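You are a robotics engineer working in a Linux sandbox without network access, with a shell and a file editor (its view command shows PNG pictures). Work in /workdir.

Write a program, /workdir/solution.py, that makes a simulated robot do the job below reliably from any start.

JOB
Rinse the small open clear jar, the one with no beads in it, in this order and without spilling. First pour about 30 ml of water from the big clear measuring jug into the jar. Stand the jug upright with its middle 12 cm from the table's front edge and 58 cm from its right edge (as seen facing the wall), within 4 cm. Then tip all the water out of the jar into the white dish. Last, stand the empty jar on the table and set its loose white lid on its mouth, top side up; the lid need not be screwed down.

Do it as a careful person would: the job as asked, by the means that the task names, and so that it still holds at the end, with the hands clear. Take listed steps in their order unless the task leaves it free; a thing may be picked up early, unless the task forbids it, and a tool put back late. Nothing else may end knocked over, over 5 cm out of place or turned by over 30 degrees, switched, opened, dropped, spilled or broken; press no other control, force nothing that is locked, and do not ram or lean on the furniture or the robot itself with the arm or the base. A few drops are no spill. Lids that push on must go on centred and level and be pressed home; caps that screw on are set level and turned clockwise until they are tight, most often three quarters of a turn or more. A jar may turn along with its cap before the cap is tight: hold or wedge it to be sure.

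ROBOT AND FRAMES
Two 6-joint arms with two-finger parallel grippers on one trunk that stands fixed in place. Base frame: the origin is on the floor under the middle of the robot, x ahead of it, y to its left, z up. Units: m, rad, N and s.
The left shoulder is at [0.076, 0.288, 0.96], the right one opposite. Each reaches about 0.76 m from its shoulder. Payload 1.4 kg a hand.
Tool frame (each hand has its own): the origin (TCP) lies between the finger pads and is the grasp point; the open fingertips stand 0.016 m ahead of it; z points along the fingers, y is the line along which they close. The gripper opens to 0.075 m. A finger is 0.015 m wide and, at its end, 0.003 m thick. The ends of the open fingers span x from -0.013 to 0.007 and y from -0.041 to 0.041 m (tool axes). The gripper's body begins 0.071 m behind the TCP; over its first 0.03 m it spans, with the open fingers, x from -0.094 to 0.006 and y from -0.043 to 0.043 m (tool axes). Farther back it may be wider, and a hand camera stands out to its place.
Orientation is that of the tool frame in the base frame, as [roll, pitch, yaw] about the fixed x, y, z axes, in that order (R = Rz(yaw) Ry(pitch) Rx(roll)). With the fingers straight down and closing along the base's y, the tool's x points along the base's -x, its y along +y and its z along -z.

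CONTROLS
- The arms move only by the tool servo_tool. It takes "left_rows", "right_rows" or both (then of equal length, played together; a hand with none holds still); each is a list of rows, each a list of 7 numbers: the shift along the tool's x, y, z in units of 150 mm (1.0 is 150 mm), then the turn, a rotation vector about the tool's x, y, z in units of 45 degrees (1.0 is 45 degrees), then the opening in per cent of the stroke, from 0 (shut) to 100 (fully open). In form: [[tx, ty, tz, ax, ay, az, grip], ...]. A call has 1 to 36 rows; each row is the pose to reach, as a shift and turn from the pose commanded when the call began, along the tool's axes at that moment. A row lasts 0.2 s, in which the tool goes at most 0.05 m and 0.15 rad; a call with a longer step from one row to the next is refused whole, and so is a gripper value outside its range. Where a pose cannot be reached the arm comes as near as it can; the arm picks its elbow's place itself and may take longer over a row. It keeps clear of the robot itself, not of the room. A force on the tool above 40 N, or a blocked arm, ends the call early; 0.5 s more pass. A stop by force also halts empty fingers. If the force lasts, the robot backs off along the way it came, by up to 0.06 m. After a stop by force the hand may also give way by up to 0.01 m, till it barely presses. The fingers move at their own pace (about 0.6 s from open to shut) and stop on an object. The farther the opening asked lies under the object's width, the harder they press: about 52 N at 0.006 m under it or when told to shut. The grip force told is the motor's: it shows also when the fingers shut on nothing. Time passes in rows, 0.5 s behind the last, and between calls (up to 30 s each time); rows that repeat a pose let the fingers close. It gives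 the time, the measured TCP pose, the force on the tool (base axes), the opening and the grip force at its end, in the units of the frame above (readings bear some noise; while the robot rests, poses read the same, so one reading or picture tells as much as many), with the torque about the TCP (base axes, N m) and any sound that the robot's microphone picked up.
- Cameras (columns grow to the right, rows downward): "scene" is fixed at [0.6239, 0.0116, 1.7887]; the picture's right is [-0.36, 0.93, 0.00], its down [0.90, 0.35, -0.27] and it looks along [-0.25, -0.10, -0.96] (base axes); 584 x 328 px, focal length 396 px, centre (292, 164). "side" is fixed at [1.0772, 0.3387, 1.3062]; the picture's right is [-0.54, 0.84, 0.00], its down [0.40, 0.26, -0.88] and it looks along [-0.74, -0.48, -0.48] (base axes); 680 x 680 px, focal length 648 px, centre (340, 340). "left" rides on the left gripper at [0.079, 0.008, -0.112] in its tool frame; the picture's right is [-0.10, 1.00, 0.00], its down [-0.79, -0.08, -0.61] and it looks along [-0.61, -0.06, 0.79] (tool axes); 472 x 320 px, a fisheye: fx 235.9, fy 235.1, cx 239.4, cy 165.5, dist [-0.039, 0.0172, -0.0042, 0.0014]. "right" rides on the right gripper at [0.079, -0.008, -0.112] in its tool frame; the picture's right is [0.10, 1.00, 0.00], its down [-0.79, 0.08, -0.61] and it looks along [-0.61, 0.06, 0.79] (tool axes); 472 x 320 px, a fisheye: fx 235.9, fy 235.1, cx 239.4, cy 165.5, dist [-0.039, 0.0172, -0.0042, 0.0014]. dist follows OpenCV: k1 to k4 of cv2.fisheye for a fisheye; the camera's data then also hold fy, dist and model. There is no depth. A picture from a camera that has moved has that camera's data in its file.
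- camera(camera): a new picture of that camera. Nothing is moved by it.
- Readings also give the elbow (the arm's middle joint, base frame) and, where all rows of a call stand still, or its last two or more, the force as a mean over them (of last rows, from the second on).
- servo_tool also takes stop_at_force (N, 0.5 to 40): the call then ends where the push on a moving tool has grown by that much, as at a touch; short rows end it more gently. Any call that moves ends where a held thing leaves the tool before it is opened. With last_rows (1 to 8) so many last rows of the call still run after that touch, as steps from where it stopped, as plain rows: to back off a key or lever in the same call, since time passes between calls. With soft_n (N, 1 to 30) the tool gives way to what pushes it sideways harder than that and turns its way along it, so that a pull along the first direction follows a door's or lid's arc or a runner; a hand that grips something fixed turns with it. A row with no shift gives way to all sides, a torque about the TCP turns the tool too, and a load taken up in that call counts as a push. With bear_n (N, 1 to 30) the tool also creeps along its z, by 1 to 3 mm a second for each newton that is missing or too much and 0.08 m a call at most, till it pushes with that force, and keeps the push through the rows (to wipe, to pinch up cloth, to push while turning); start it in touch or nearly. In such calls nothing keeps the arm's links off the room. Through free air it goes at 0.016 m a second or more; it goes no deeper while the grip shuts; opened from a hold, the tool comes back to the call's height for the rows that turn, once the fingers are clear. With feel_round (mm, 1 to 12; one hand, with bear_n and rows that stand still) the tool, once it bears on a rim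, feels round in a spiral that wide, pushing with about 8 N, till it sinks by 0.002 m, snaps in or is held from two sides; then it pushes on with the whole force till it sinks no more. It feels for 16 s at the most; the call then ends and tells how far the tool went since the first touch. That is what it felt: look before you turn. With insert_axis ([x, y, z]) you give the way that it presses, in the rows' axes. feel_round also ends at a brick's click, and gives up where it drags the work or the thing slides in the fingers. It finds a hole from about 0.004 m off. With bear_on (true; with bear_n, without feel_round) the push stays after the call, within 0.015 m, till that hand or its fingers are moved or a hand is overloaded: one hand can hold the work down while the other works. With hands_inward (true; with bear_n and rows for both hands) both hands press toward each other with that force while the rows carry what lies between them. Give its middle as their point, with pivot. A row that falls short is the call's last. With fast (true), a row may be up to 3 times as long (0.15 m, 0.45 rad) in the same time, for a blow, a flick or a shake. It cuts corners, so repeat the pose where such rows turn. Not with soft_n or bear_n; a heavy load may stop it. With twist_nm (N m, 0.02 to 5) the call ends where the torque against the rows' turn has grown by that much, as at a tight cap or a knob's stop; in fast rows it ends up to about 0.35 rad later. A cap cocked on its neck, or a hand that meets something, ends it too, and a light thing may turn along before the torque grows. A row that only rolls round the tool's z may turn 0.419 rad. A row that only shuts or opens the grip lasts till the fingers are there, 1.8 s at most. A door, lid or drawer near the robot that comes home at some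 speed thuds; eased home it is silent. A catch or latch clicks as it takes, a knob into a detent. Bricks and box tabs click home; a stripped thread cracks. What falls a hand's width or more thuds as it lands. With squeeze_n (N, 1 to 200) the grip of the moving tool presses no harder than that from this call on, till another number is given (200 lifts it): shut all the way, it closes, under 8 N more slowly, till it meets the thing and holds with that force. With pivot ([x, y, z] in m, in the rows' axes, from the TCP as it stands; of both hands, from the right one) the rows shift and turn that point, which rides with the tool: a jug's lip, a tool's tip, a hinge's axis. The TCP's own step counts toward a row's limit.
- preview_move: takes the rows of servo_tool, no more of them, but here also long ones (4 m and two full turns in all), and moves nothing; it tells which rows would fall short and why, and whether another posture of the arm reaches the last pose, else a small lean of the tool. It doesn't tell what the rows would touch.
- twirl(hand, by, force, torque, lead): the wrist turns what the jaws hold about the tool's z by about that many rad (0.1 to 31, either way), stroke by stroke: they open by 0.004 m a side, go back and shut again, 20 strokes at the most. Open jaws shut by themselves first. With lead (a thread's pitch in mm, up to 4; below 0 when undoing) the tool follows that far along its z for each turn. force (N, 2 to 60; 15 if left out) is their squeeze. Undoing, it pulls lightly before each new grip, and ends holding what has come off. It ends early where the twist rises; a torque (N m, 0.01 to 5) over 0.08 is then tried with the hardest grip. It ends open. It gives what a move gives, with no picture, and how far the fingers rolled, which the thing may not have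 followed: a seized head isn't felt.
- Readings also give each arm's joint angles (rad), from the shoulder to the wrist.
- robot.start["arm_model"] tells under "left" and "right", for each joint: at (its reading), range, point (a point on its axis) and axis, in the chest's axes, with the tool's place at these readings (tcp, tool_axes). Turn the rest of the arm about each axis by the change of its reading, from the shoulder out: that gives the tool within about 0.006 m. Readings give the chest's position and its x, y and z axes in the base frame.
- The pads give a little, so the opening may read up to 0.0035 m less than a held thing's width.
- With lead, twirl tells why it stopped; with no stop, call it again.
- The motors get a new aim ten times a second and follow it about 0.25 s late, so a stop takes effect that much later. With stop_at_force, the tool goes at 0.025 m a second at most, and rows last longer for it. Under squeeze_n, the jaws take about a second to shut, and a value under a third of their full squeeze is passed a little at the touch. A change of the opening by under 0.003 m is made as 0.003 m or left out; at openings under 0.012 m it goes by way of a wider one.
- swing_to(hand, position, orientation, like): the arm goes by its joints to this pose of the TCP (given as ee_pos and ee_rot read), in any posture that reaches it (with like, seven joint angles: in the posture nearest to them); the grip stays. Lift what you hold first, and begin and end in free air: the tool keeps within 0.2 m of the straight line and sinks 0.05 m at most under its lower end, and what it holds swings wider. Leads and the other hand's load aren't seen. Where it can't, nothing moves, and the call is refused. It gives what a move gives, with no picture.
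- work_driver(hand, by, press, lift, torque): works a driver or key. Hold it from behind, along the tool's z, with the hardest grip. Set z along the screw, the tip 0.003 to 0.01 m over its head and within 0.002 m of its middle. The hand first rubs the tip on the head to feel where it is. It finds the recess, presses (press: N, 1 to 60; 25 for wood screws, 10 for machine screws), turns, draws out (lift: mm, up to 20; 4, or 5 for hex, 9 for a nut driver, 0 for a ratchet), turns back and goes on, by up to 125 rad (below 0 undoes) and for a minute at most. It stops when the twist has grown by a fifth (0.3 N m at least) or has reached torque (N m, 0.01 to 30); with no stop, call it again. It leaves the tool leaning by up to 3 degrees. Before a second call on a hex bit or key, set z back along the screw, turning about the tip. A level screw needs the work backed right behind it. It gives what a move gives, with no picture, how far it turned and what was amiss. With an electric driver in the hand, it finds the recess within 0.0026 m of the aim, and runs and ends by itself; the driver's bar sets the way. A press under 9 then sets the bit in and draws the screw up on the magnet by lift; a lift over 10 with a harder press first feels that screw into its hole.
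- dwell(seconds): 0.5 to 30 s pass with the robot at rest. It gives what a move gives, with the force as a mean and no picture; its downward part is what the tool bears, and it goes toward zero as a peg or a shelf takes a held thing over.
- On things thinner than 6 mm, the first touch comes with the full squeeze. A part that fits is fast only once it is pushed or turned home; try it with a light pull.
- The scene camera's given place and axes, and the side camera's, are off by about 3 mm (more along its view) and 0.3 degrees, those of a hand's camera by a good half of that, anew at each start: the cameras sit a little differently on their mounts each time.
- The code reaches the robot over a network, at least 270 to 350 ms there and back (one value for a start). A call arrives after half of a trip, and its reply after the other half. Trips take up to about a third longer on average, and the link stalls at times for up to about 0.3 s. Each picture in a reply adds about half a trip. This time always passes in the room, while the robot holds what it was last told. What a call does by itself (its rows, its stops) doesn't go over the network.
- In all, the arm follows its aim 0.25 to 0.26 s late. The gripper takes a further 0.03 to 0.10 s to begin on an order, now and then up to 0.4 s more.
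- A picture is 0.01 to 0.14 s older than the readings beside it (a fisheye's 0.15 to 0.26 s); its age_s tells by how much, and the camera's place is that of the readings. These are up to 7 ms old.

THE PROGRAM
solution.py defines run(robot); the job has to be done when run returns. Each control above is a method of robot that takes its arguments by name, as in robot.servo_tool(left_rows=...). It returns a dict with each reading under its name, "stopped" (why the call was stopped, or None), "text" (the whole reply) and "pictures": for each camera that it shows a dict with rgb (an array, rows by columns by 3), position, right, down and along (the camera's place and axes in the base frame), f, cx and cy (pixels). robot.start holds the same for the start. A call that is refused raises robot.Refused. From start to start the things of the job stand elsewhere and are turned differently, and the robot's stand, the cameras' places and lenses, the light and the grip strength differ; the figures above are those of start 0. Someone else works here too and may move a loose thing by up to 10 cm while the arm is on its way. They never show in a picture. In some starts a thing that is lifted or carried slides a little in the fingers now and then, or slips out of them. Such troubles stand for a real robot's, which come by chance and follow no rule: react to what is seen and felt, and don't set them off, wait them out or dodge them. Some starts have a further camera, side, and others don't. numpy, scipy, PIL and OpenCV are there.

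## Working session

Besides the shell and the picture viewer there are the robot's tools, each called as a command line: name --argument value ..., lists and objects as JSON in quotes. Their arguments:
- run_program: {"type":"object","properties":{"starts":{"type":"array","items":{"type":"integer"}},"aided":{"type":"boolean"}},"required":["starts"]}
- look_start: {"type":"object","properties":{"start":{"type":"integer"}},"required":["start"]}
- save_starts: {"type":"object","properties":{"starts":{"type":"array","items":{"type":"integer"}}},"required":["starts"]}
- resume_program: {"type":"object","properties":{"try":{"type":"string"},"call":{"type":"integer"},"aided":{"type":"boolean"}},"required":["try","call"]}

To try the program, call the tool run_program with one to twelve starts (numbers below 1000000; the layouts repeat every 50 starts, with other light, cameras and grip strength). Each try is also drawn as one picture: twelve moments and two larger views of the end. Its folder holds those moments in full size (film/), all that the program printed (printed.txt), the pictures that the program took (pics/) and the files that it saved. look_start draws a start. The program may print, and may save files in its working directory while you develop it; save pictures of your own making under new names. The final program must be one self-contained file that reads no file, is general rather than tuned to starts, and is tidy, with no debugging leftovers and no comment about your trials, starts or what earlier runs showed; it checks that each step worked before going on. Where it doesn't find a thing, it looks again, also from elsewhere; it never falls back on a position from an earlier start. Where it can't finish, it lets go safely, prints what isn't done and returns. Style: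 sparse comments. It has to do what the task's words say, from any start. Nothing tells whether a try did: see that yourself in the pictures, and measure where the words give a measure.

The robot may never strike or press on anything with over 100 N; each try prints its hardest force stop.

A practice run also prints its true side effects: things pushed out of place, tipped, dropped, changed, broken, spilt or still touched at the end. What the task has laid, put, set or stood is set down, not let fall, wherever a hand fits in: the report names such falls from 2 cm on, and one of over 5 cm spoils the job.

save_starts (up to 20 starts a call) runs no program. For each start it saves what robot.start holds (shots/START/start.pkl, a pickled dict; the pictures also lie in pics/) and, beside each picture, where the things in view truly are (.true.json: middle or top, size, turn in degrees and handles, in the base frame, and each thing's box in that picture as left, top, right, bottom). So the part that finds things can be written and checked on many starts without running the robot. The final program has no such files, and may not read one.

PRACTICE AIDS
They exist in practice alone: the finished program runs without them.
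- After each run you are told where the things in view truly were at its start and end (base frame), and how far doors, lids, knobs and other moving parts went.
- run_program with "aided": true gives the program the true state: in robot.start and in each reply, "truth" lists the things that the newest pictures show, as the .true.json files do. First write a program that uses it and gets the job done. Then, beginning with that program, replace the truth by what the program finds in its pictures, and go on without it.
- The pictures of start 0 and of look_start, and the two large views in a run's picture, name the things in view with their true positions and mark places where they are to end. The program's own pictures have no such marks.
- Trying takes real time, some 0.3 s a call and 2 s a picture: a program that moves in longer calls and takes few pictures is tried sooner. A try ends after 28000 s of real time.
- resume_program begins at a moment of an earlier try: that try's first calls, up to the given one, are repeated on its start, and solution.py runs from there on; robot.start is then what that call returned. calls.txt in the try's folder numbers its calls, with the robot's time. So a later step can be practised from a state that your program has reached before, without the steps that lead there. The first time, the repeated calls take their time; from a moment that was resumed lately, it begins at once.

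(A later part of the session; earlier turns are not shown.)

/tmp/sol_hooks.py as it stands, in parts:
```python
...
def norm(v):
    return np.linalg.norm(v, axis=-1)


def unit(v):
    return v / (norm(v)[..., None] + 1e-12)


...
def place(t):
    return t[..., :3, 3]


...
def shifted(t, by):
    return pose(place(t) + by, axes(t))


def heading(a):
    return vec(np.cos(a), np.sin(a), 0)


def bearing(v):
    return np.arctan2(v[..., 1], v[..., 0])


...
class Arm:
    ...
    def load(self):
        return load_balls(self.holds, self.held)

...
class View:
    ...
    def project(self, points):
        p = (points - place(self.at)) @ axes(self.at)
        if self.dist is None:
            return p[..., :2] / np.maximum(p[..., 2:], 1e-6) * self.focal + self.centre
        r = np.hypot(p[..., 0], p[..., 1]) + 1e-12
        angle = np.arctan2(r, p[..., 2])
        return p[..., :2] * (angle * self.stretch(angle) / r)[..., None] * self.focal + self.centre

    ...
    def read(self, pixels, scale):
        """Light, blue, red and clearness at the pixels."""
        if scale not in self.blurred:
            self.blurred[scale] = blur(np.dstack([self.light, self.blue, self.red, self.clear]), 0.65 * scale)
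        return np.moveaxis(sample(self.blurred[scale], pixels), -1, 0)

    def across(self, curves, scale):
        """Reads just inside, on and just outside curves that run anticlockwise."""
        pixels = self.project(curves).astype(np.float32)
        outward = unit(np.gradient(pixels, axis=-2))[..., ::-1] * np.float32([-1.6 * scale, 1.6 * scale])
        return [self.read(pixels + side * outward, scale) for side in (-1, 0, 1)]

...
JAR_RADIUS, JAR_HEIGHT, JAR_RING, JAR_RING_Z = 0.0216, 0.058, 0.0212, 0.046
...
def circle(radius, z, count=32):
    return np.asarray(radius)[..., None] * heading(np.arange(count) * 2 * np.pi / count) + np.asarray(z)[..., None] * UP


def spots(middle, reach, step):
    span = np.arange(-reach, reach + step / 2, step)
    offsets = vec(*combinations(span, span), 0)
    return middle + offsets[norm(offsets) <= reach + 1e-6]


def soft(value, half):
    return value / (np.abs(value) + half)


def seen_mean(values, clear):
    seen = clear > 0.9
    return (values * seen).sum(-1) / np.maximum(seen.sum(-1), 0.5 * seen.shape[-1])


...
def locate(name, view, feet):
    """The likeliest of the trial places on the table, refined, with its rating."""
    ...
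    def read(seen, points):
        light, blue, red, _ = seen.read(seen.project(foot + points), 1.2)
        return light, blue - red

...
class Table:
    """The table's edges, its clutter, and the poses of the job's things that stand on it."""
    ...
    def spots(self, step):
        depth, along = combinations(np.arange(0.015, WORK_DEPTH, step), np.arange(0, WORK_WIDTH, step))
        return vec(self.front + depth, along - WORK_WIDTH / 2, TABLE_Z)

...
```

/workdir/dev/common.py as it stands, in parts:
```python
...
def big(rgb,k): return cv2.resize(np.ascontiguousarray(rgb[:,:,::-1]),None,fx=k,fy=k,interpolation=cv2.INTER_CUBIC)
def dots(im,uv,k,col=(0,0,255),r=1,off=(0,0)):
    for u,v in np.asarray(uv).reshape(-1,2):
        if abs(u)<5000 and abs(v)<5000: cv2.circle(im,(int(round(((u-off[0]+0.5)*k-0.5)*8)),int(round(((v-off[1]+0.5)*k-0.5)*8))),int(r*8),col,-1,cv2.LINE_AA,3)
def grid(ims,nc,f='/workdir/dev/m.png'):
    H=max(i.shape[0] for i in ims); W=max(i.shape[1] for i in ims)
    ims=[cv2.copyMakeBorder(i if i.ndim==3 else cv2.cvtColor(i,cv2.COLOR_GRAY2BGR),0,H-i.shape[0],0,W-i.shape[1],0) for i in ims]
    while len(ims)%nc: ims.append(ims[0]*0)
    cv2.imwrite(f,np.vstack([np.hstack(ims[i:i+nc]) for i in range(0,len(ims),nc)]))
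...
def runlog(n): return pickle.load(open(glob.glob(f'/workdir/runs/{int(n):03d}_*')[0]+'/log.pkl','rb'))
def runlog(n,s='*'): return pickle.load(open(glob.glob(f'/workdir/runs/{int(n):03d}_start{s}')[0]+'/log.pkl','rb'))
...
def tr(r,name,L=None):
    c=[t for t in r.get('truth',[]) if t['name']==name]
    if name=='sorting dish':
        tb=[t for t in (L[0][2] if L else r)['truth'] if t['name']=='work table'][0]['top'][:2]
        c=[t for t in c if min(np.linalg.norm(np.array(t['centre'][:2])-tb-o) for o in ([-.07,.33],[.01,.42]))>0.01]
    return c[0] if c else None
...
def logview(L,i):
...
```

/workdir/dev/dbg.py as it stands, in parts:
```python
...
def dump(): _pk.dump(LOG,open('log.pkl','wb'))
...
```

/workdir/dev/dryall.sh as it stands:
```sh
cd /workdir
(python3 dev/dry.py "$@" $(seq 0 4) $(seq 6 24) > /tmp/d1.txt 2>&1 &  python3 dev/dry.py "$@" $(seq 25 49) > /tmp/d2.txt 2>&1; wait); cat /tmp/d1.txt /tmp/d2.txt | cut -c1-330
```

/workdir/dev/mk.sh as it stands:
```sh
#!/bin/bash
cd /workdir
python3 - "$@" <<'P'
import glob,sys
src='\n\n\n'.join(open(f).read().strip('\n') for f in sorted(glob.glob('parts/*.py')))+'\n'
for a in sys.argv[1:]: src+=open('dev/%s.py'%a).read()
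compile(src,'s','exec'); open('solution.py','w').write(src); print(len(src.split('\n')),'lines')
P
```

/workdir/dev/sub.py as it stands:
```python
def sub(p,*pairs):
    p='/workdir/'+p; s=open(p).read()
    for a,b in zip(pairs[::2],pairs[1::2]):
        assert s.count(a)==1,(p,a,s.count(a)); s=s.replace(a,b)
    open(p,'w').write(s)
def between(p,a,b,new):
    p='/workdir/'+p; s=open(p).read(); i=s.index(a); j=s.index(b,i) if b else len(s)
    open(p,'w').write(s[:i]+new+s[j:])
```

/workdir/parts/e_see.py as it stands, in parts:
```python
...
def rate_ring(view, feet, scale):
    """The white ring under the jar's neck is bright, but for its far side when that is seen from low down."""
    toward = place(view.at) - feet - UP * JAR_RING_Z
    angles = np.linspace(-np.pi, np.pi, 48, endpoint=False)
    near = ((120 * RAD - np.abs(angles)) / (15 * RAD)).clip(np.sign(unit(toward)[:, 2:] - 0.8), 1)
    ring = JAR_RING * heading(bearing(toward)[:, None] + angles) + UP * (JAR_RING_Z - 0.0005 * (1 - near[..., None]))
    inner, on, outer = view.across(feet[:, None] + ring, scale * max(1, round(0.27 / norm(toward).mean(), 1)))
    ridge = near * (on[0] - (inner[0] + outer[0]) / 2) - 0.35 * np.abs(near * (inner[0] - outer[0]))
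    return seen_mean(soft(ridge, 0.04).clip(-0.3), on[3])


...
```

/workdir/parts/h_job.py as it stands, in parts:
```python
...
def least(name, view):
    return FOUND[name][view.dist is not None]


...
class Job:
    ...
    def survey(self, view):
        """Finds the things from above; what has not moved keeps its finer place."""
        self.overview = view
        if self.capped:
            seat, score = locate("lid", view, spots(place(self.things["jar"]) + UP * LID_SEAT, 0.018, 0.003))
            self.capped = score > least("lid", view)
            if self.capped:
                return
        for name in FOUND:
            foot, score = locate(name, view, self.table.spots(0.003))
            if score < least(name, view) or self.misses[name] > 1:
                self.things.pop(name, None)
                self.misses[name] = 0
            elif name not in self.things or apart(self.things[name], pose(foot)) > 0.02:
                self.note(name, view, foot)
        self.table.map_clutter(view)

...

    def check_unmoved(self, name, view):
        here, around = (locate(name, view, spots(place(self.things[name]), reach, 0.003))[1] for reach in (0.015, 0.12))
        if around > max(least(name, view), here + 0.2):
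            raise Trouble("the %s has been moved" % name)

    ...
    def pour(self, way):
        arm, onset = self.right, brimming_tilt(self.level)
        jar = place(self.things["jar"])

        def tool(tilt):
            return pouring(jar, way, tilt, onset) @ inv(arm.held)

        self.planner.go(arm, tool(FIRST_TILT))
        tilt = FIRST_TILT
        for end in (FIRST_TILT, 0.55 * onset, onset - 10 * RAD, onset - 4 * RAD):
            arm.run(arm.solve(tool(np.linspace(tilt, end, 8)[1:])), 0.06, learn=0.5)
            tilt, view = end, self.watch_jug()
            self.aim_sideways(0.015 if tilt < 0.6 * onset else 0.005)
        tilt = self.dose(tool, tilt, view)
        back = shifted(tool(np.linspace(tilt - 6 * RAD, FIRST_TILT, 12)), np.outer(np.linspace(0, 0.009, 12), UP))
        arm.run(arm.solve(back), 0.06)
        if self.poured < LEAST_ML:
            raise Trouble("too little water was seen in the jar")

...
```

```bash
cd /workdir; cp /tmp/sol_hooks.py solution.py; export OMP_NUM_THREADS=1; cat > /tmp/t.py <<'E'
exec(open('dev/common.py').read())
S=[]
for d in sorted(glob.glob('runs/03[0-8]_*')+glob.glob('runs/04[0-2]*')):
    if not os.path.exists(d+'/log.pkl'): continue
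    L=pickle.load(open(d+'/log.pkl','rb'))
    if len(L)<20: continue
    for i,(n,kw,r,nt) in enumerate(L[:-1]):
        if n=='camera' and kw['camera']=='scene' and nt['where'] in('prepare/see','recover/see') and 'truth' in r and 'arms' in nt:
            t=tr(r,'spare bead jar'); tb=tr(L[0][2],'work table')
            if t and tb: v=logview(L,i); v.nt=None; S.append((d[5:],i,v,np.array(t['centre'])-[0,0,.029],tb['top'][0]-0.4))
pickle.dump(S,open('/tmp/surv.pkl','wb')); print(len(S))
E
python3 /tmp/t.py; cat > /tmp/t2.py <<'E'
exec(open('dev/common.py').read())
S=pickle.load(open('/tmp/surv.pkl','rb')); out=[]
for d,i,v,p,front in S:
    T=Table(); T.front=front; feet=T.spots(0.003); near=norm((feet-p)[:,:2])<0.02
    a,sa=locate('jar',v,feet[near]); b,sb=locate('jar',v,feet[norm((feet-p)[:,:2])>0.035])
    def dark(f):
        inner,on,outer=v.across(f[None,None]+circle(JAR_RING,JAR_RING_Z),1.0); tab=np.median(v.read(v.project(f+circle(0.045,0.0)),1.5)[0])
        return np.array([np.median(on[0])-tab,np.percentile(np.minimum(inner[0],outer[0]),25)-tab])
    out.append((sa-sb,d,i,'%.2f %.2f'%(sa,sb),(b-[front,0,0])[:2].round(2),dark(a).round(2),dark(b).round(2)))
out.sort(key=lambda o:o[0])
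for o in out[:14]: print('%.2f'%o[0],*o[1:])
print(np.percentile([o[5] for o in out],[0,5,50,100],axis=0))
E
time python3 /tmp/t2.py
```

```text
157
-0.48 038_start70 182 0.00 0.49 [ 0.36 -0.36] [ 0.11 -0.14] [-0.01 -0.5 ]
-0.12 031_start25 159 0.42 0.54 [0.01 0.24] [ 0.   -0.14] [ 0.02 -0.14]
-0.11 031_start25 169 0.42 0.53 [0.01 0.24] [ 0.   -0.14] [ 0.02 -0.14]
-0.11 031_start25 209 0.44 0.55 [0.01 0.24] [ 0.01 -0.14] [ 0.02 -0.14]
-0.10 031_start25 199 0.42 0.52 [0.01 0.24] [ 0.   -0.15] [ 0.02 -0.14]
-0.10 031_start25 219 0.44 0.54 [0.01 0.24] [ 0.01 -0.14] [ 0.02 -0.14]
-0.10 031_start25 189 0.43 0.53 [0.01 0.24] [ 0.02 -0.14] [ 0.02 -0.14]
-0.10 031_start25 179 0.43 0.52 [0.01 0.24] [ 0.01 -0.14] [ 0.02 -0.14]
-0.09 041_start114 14 0.23 0.33 [ 0.36 -0.36] [ 0.02 -0.12] [ 0.01 -0.26]
-0.05 041_start114 23 0.28 0.33 [ 0.36 -0.36] [ 0.01 -0.12] [ 0.01 -0.25]
-0.03 041_start114 27 0.29 0.32 [ 0.36 -0.36] [ 0.02 -0.12] [ 0.   -0.25]
-0.03 042_start134 77 0.30 0.33 [ 0.38 -0.34] [ 0.01 -0.1 ] [-0.05 -0.29]
-0.02 042_start134 73 0.31 0.33 [ 0.38 -0.34] [-0.01 -0.1 ] [-0.04 -0.27]
-0.01 031_start24 213 0.35 0.36 [0.04 0.23] [ 0.03 -0.13] [-0.03 -0.15]
[[-0.02  -0.92 ]
 [-0.002 -0.688]
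 [ 0.04  -0.13 ]
 [ 0.11  -0.08 ]]
real	1m1.848s
user	0m55.599s
sys	0m10.896s
```

```bash
cd /workdir; export OMP_NUM_THREADS=1; cat > /tmp/t2.py <<'E'
exec(open('dev/common.py').read())
S=[s for s in pickle.load(open('/tmp/surv.pkl','rb')) if not s[0].startswith('031_start2') and (s[0],s[1])!=('038_start70',182)]
K=float(sys.argv[1]); B=float(sys.argv[2]); TH=float(sys.argv[3])
def rate_ring(view, feet, scale):
    toward = place(view.at) - feet - UP * JAR_RING_Z
    angles = np.linspace(-np.pi, np.pi, 48, endpoint=False)
    near = ((120 * RAD - np.abs(angles)) / (15 * RAD)).clip(np.sign(unit(toward)[:, 2:] - 0.8), 1)
    ring = JAR_RING * heading(bearing(toward)[:, None] + angles) + UP * (JAR_RING_Z - 0.0005 * (1 - near[..., None]))
    inner, on, outer = view.across(feet[:, None] + ring, scale * max(1, round(0.27 / norm(toward).mean(), 1)))
    d=np.abs(near * (inner[0] - outer[0]))
    ridge = near * (on[0] - (inner[0] + outer[0]) / 2) - K * d - B*(d-TH).clip(0)
    return seen_mean(soft(ridge, 0.04).clip(-0.3), on[3])
out=[]
for d,i,v,p,front in S:
    T=Table(); T.front=front; feet=T.spots(0.003); near=norm((feet-p)[:,:2])<0.02
    a,sa=locate('jar',v,feet[near]); b,sb=locate('jar',v,feet[norm((feet-p)[:,:2])>0.035])
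    out.append((sa-sb,d,i,sa,sb,(b-[front,0,0])[:2].round(2)))
out.sort(key=lambda o:o[0])
print(sys.argv[1:],'margins',np.array([o[0] for o in out[:10]]).round(2),'true',np.sort([o[3] for o in out])[:8].round(2),'false',np.sort([o[4] for o in out])[-6:].round(2))
for o in out[:3]: print('  ',o[1],o[2],'%.2f %.2f'%o[3:5],o[5])
E
(python3 /tmp/t2.py 0.35 0 0 > /tmp/o1; python3 /tmp/t2.py 0.35 0.5 0.15 > /tmp/o3) & (python3 /tmp/t2.py 0.5 0 0 > /tmp/o2; python3 /tmp/t2.py 0.35 1 0.2 >/tmp/o4); wait; cat /tmp/o[1-4]
```

```text
['0.35', '0', '0'] margins [-0.09 -0.05 -0.03 -0.03 -0.02 -0.    0.04  0.06  0.08  0.09] true [0.23 0.26 0.28 0.29 0.29 0.3  0.31 0.31] false [0.38 0.39 0.4  0.41 0.48 0.48]
   041_start114 14 0.23 0.33 [ 0.36 -0.36]
   041_start114 23 0.28 0.33 [ 0.36 -0.36]
   041_start114 27 0.29 0.32 [ 0.36 -0.36]
['0.5', '0', '0'] margins [0.06 0.07 0.1  0.1  0.11 0.12 0.12 0.13 0.13 0.13] true [0.16 0.19 0.2  0.2  0.22 0.24 0.25 0.25] false [0.22 0.22 0.23 0.23 0.23 0.24]
   034_start34 171 0.25 0.19 [0.4  0.38]
   041_start114 14 0.16 0.09 [0.29 0.22]
   030_start14 14 0.19 0.09 [0.17 0.22]
['0.35', '0.5', '0.15'] margins [0.06 0.11 0.11 0.12 0.12 0.13 0.14 0.15 0.16 0.16] true [0.22 0.25 0.27 0.28 0.28 0.29 0.3  0.3 ] false [0.3  0.3  0.31 0.32 0.33 0.34]
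   034_start34 171 0.29 0.23 [0.4  0.38]
   041_start114 14 0.22 0.11 [0.4  0.15]
   042_start134 77 0.30 0.19 [0.14 0.2 ]
['0.35', '1', '0.2'] margins [0.08 0.11 0.12 0.12 0.13 0.13 0.13 0.14 0.16 0.17] true [0.23 0.26 0.28 0.29 0.29 0.3  0.31 0.31] false [0.31 0.31 0.31 0.33 0.33 0.34]
   034_start34 171 0.31 0.23 [0.4  0.38]
   042_start134 77 0.30 0.19 [0.14 0.2 ]
   041_start114 14 0.23 0.11 [0.4  0.15]
```

```bash
cd /workdir; cat > /tmp/e3.py <<'E'
exec(open('dev/sub.py').read())
sub('parts/e_see.py','''    ridge = near * (on[0] - (inner[0] + outer[0]) / 2) - 0.35 * np.abs(near * (inner[0] - outer[0]))
''','''    step = np.abs(near * (inner[0] - outer[0]))
    ridge = near * (on[0] - (inner[0] + outer[0]) / 2) - 0.35 * step - (step - 0.2).clip(0) * (view.dist is None)
''')
sub('parts/h_job.py','''            foot, score = locate(name, view, self.table.spots(0.003))
            if score < least(name, view) or self.misses[name] > 1:
''','''            feet = self.table.spots(0.003)
            if name in self.things:
                feet = feet[np.argsort(norm(feet - place(self.things[name])))[:5000]]
            foot, score = locate(name, view, feet)
            if score < least(name, view) or self.misses[name] > 1:
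''',
'''        back = shifted(tool(np.linspace(tilt - 6 * RAD, FIRST_TILT, 12)), np.outer(np.linspace(0, 0.009, 12), UP))
''','''        back = shifted(tool(np.linspace(tilt - 6 * RAD, 0.55 * onset, 9)), np.outer(np.linspace(0, 0.007, 9), UP))
''',
'''"""Finds the things from above; what has not moved keeps its finer place."""''','''"""Finds the things from above, each near its last place; what has not moved keeps its finer place."""''')
E
python3 /tmp/e3.py; export OMP_NUM_THREADS=1; bash dev/mk.sh hooks; time bash dev/dryall.sh | cut -c1-400;  for s in 175 133 126; do echo; echo $s; grep -v "ml 0.0" runs/042_start$s/log.txt | grep -B4 -A1 "TROUBLE\|MOVED" | cut -c1-150; done
```

```text
1683 lines
0 lRJlc; 1 Jlc; 2 t289 p47 cpu6 rim jug jarl (high jar 33) lid []
3 t328 p49 cpu6 jarl rim jug jarl (high jar 39) lid []
4 lRJlc; 6 t311 p48 cpu5 jarl rim jug jarl (high jar 42) lid []
7 lRJlc; 8 RJlc; 9 t322 p48 cpu5 jarl rim jug jarl (high jar 46) lid []
10 t323 p48 cpu5 jarl rim jug jarl (high jar 43) lid []
11 lRJlc; 12 t295 p48 cpu6 rim jug jarl (high jar 45) lid []
13 RJlc; 14 lJlc; 15 t245 p45 cpu4 jug jarl (high jar 39) lid []
16 lRJlc; 17 lRJlc; 18 lJlc; 19 lRJlc; 20 t295 p48 cpu4 rim jug jarl (high jar 44) lid []
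21 RJlc; 22 lJlc; 23 RJlc; 24 lRJlc; 25 lRJlc; 26 lJlc; 27 Jlc; 28 lRJlc; 29 RJlc; 30 lRJlc; 31 Jlc; 32 lJlc; 33 lRJlc; 34 RJlc; 35 t328 p49 cpu7 jarl rim jug jarl (high jar 50) lid []
36 lJlc; 37 lJlc; 38 t318 p49 cpu5 jarl rim jug jarl (high jar 56) lid []
39 lRJlc; 40 Jlc; 41 t289 p48 cpu5 rim jug jarl (high jar 42) lid []
42 lJlc; 43 t237 p44 cpu3 jug jarl (tilt jar 0.10) lid []
44 Jlc; 45 lRJlc; 46 t326 p48 cpu6 jarl rim jug jarl (high jar 39) lid []
47 t321 p49 cpu5 jarl rim jug jarl (high jar 38) lid []
48 rRRJlc; 49 lRJlc; 

175
52 t145 reach jug track [-1.   0.2 -1.5]
55 t151 lift jug right w 0.0207 weight 4.2 track [ 5.   1.3 11.1]
58 t159 watch_jug [0.16, 0.52, 0.51, 0.5] tilt 21.9 true 21.9 lip err [-12.1   0.9   8.5] true lip-jar [-46.1  -8.3 125.2]
59 t159 aside -5.0
61 t165 TROUBLE in watch_jug : the jug has slid too far in the fingers
69 t188 set_down [ 444. -120.  760.]
71 t196 survey {'lid': [-6.0, -3.0, 0.0], 'dish': [-6.0, -3.0, -1.0], 'jar': [-10.0, -6.0, 3.0], 'jug': [-19.0, -5.0, 1.0]}
71 t196 == end recover
73 t204 confirm jug False 0.61/0.61 [6.1 1.  1.6]
73 t204 TROUBLE in look_at_jug : the jug has been moved
75 t212 survey {'lid': [-6.0, -3.0, 0.0], 'dish': [-6.0, -3.0, -1.0], 'jar': [-10.0, -6.0, 3.0], 'jug': [6.0, 1.0, 2.0]}

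133
22 t63 reach jar track [ 1.6 -1.   2.1]
24 t69 lift jar left w 0.0440 weight 0.0 track [-3.1 -0.3 -7.7]
28 t79 set_down [508.  55. 760.]
29 t85 == end move_jar
31 t92 TROUBLE in reach_for : the jug has been moved
33 t99 survey {'lid': [5.0, 7.0, 0.0], 'dish': [4.0, 7.0, -1.0], 'jug': [2.0, 3.0, -2.0], 'jar': [5.0, -1.0, 0.0]}

126
24 t66 across [ 3.1 -5.4  4. ]
24 t66 watch_jar [ 3.1 -5.4  4. ]
27 t76 reach jug track [-2.3  1.1 -1.6]
30 t82 lift jug right w 0.0190 weight 5.9 track [3.  1.4 3.4]
34 t97 TROUBLE in watch_jug : the jug has slid too far in the fingers
42 t121 set_down [ 490. -140.  760.]
real	2m1.777s
user	3m48.062s
sys	0m8.963s
```

```bash
cd /workdir; grep -v "ml 0.0" runs/042_start133/log.txt | sed -n 1,22p | cut -c1-150; cat > /tmp/t.py <<'E'
exec(open('dev/common.py').read())
L=runlog(42,133)
for i in (13,14,31,33):
    t=tr(L[i][2],'water jug'); print(i,L[i][0],t and (t['centre'],t['yaw']))
v=logview(L,31); p=place(v.nt['things']['jug'])
for reach in (0.015,0.12): print(locate('jug',v,spots(p,reach,0.003)))
im=big(v.rgb[60:300,180:460],3); dots(im,v.project(p+circle(0.05,0.037)),3,off=(180,60)); cv2.imwrite('dev/m.png',im)
E
python3 /tmp/t.py
```

```text
14 t33 survey {'jar': [4.0, 7.0, -0.0], 'lid': [5.0, 7.0, 0.0], 'dish': [4.0, 7.0, -1.0], 'jug': [2.0, 7.0, 3.0]}
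14 t33 skew [0.1 1.2 0.5] [ 2.   2.3 -0.7] edges 0.403 -0.640
16 t41 confirm jug True 0.61/0.61 [3.1 2.2 4.8]
18 t45 confirm jug True 0.69/0.69 [0.3 3.1 2.3]
18 t45 jug [ 2.1  2.8 -1.7] yaw -2.2 level 0.0415 onset 59.9
21 t59 confirm jar True 0.53/0.53 [ 3.7 -1.  -2.1]
22 t63 reach jar track [ 1.6 -1.   2.1]
24 t69 lift jar left w 0.0440 weight 0.0 track [-3.1 -0.3 -7.7]
28 t79 set_down [508.  55. 760.]
29 t85 == end move_jar
31 t92 TROUBLE in reach_for : the jug has been moved
33 t99 survey {'lid': [5.0, 7.0, 0.0], 'dish': [4.0, 7.0, -1.0], 'jug': [2.0, 3.0, -2.0], 'jar': [5.0, -1.0, 0.0]}
33 t99 == end recover
33 t99 == end move_jar
36 t112 reach jug track [0.5 1.6 2.7]
39 t117 lift jug right w 0.0041 weight 6.0 track [0.1 1.7 1.2]
44 t134 set_down [ 551.1 -244.7  757.8]
46 t139 confirm jug True 0.57/0.57 [4.7 3.7 3.2]
48 t143 confirm jug True 0.62/0.62 [-0.8  1.3  1.8]
48 t143 jug [ 1.8  3.7 -2.7] yaw 0.6 level 0.0412 onset 59.9
48 t143 == end turn_jug
50 t149 confirm jar True 0.67/0.67 [ 4.6  7.1 -0. ]
13 camera ([0.609, -0.173, 0.832], 90.0)
14 camera ([0.609, -0.173, 0.832], 90.0)
31 camera ([0.609, -0.173, 0.832], 90.0)
33 camera ([0.609, -0.173, 0.832], 90.0)
(array([ 0.5989, -0.1671,  0.7574]), 9.247738611568425e-07)
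(array([ 0.6375, -0.1021,  0.7578]), 0.49400368032172587)
```

View /workdir/dev/m.png

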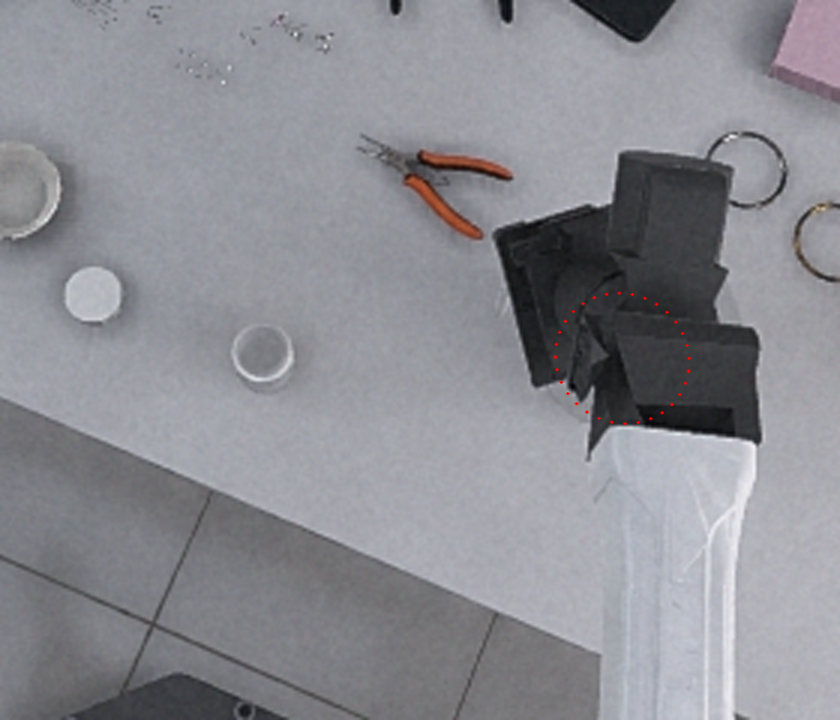

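```bash
cd /workdir; sed -n '/def logview/,/^def /p' dev/common.py | head -16; cat > /tmp/t.py <<'E'
exec(open('dev/common.py').read())
out=[]; ims=[]
for d in sorted(glob.glob('runs/03[1-8]_*')+glob.glob('runs/04[0-2]*')):
    if not os.path.exists(d+'/log.pkl'): continue
    L=pickle.load(open(d+'/log.pkl','rb'))
    if len(L)<20: continue
    for i,(n,kw,r,nt) in enumerate(L[:-1]):
        if n=='camera' and kw['camera']=='scene' and nt['where'].endswith('reach_for/see') and 'arms' in nt:
            res=[]
            for k in (1,7,11):
                v=logview(L,i); p=place(nt['things']['jug']); v.clear=cv2.erode(v.clear,np.ones((k,k)))
                res+=[[locate('jug',v,spots(p,reach,0.003))[1] for reach in (0.015,0.12)]]
                if d.endswith('133') and i==31 and k<11: im=big(v.rgb[60:300,220:460],2); m=cv2.resize(v.clear[60:300,220:460],None,fx=2,fy=2)<.5; im[m,2]=np.minimum(255,im[m,2].astype(int)+70); ims.append(im)
            t=tr(r,'water jug'); res=np.array(res)
            out.append((d[5:],i,res,t and norm((t['centre']-p)[:2])))
print(len(out))
for d,i,res,e in out:
    if (res[0,1]>max(0.33,res[0,0]+0.1)) or (e and e>0.03): print(d,i,res.round(2).tolist(),e and round(e,3))
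grid(ims,2)
E
time python3 /tmp/t.py
```

```text
def logview(L,i):
    n,kw,r,nt=L[i]; cam=kw['camera']; arms={}
    for side,a in nt['arms'].items():
        A=arm_of(L[0][2],side,a['skew']); A.q=a['q']; A.reading=a['reading']; A.width=a['width']; A.holds=a['holds']; A.held=a['held']; arms[side]=A
    v=View(r['pictures'][cam],arms.get(cam))
    for side,A in arms.items():
        if side!=cam: v.mask_balls(*A.balls(A.q,load=LOADS[None]))
    if cam=='scene': v.at=shifted(v.at,nt.get('shift',0))
    v.arms=arms; v.nt=nt; return v
NAMES={'jug':'water jug','jar':'spare bead jar','lid':'jar lid','dish':'sorting dish'}
def true_at(L,i,n):
130
034_start29 20 [[0.03, 0.39], [0.0, 0.13], [0.0, 0.12]] 0.014
037_start41 21 [[0.06, 0.46], [0.15, 0.29], [0.0, 0.31]] 0.019
038_start79 20 [[0.26, 0.37], [0.22, 0.3], [0.0, 0.28]] 0.014
041_start124 30 [[0.0, 0.49], [0.0, 0.37], [0.0, 0.28]] 0.012
042_start133 31 [[0.0, 0.49], [0.0, 0.46], [0.0, 0.27]] 0.012
042_start133 35 [[0.0, 0.52], [0.0, 0.34], [0.0, 0.26]] 0.012
real	0m34.593s
user	0m34.123s
sys	0m1.360s
```

View /workdir/dev/m.png

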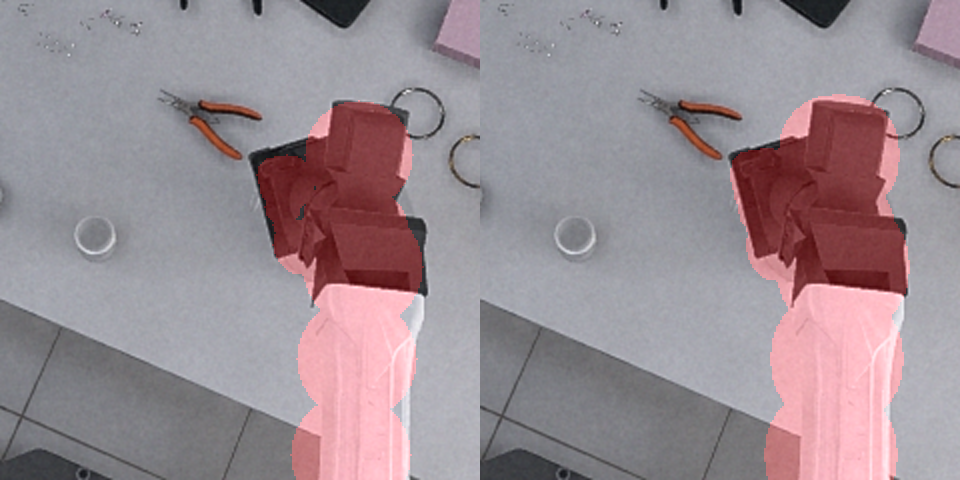

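```bash
cd /workdir; cat > /tmp/e4.py <<'E'
exec(open('dev/sub.py').read())
sub('parts/h_job.py','''    def check_unmoved(self, name, view):
''','''    def check_unmoved(self, name, view):
        """The hand may hide the thing, so only finding it elsewhere counts."""
        view.clear = cv2.erode(view.clear, np.ones((7, 7)))
''')
E
python3 /tmp/e4.py; bash dev/mk.sh hooks; python3 dev/dry.py 33 34 | cut -c1-200
```

```text
1685 lines
ile "/workdir/dev/dry.py", line 93, in <module>
    with contextlib.redirect_stdout(out): run(RB)
                                          ~~~^^^^
  File "/workdir/parts/h_job.py", line 621, in run
    steps[0][0]()
    ~~~~~~~~~~~^^
  File "/workdir/parts/h_job.py", line 428, in fill
    self.arrange()
    ~~~~~~~~~~~~^^
  File "/workdir/parts/h_job.py", line 340, in arrange
    self.turn_jug()
    ~~~~~~~~~~~~~^^
  File "/workdir/parts/h_job.py", line 291, in turn_jug
    self.reach_for(arm, BY_RIM, grasp)
    ~~~~~~~~~~~~~~^^^^^^^^^^^^^^^^^^^^
  File "/workdir/parts/h_job.py", line 182, in reach_for
    self.check_unmoved(name, self.see())
    ~~~~~~~~~~~~~~~~~~^^^^^^^^^^^^^^^^^^
  File "/workdir/parts/h_job.py", line 161, in check_unmoved
    view.clear = cv2.erode(view.clear, np.ones((7, 7)))
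                           ^^^^^^^^^^
AttributeError: 'V' object has no attribute 'clear'
```

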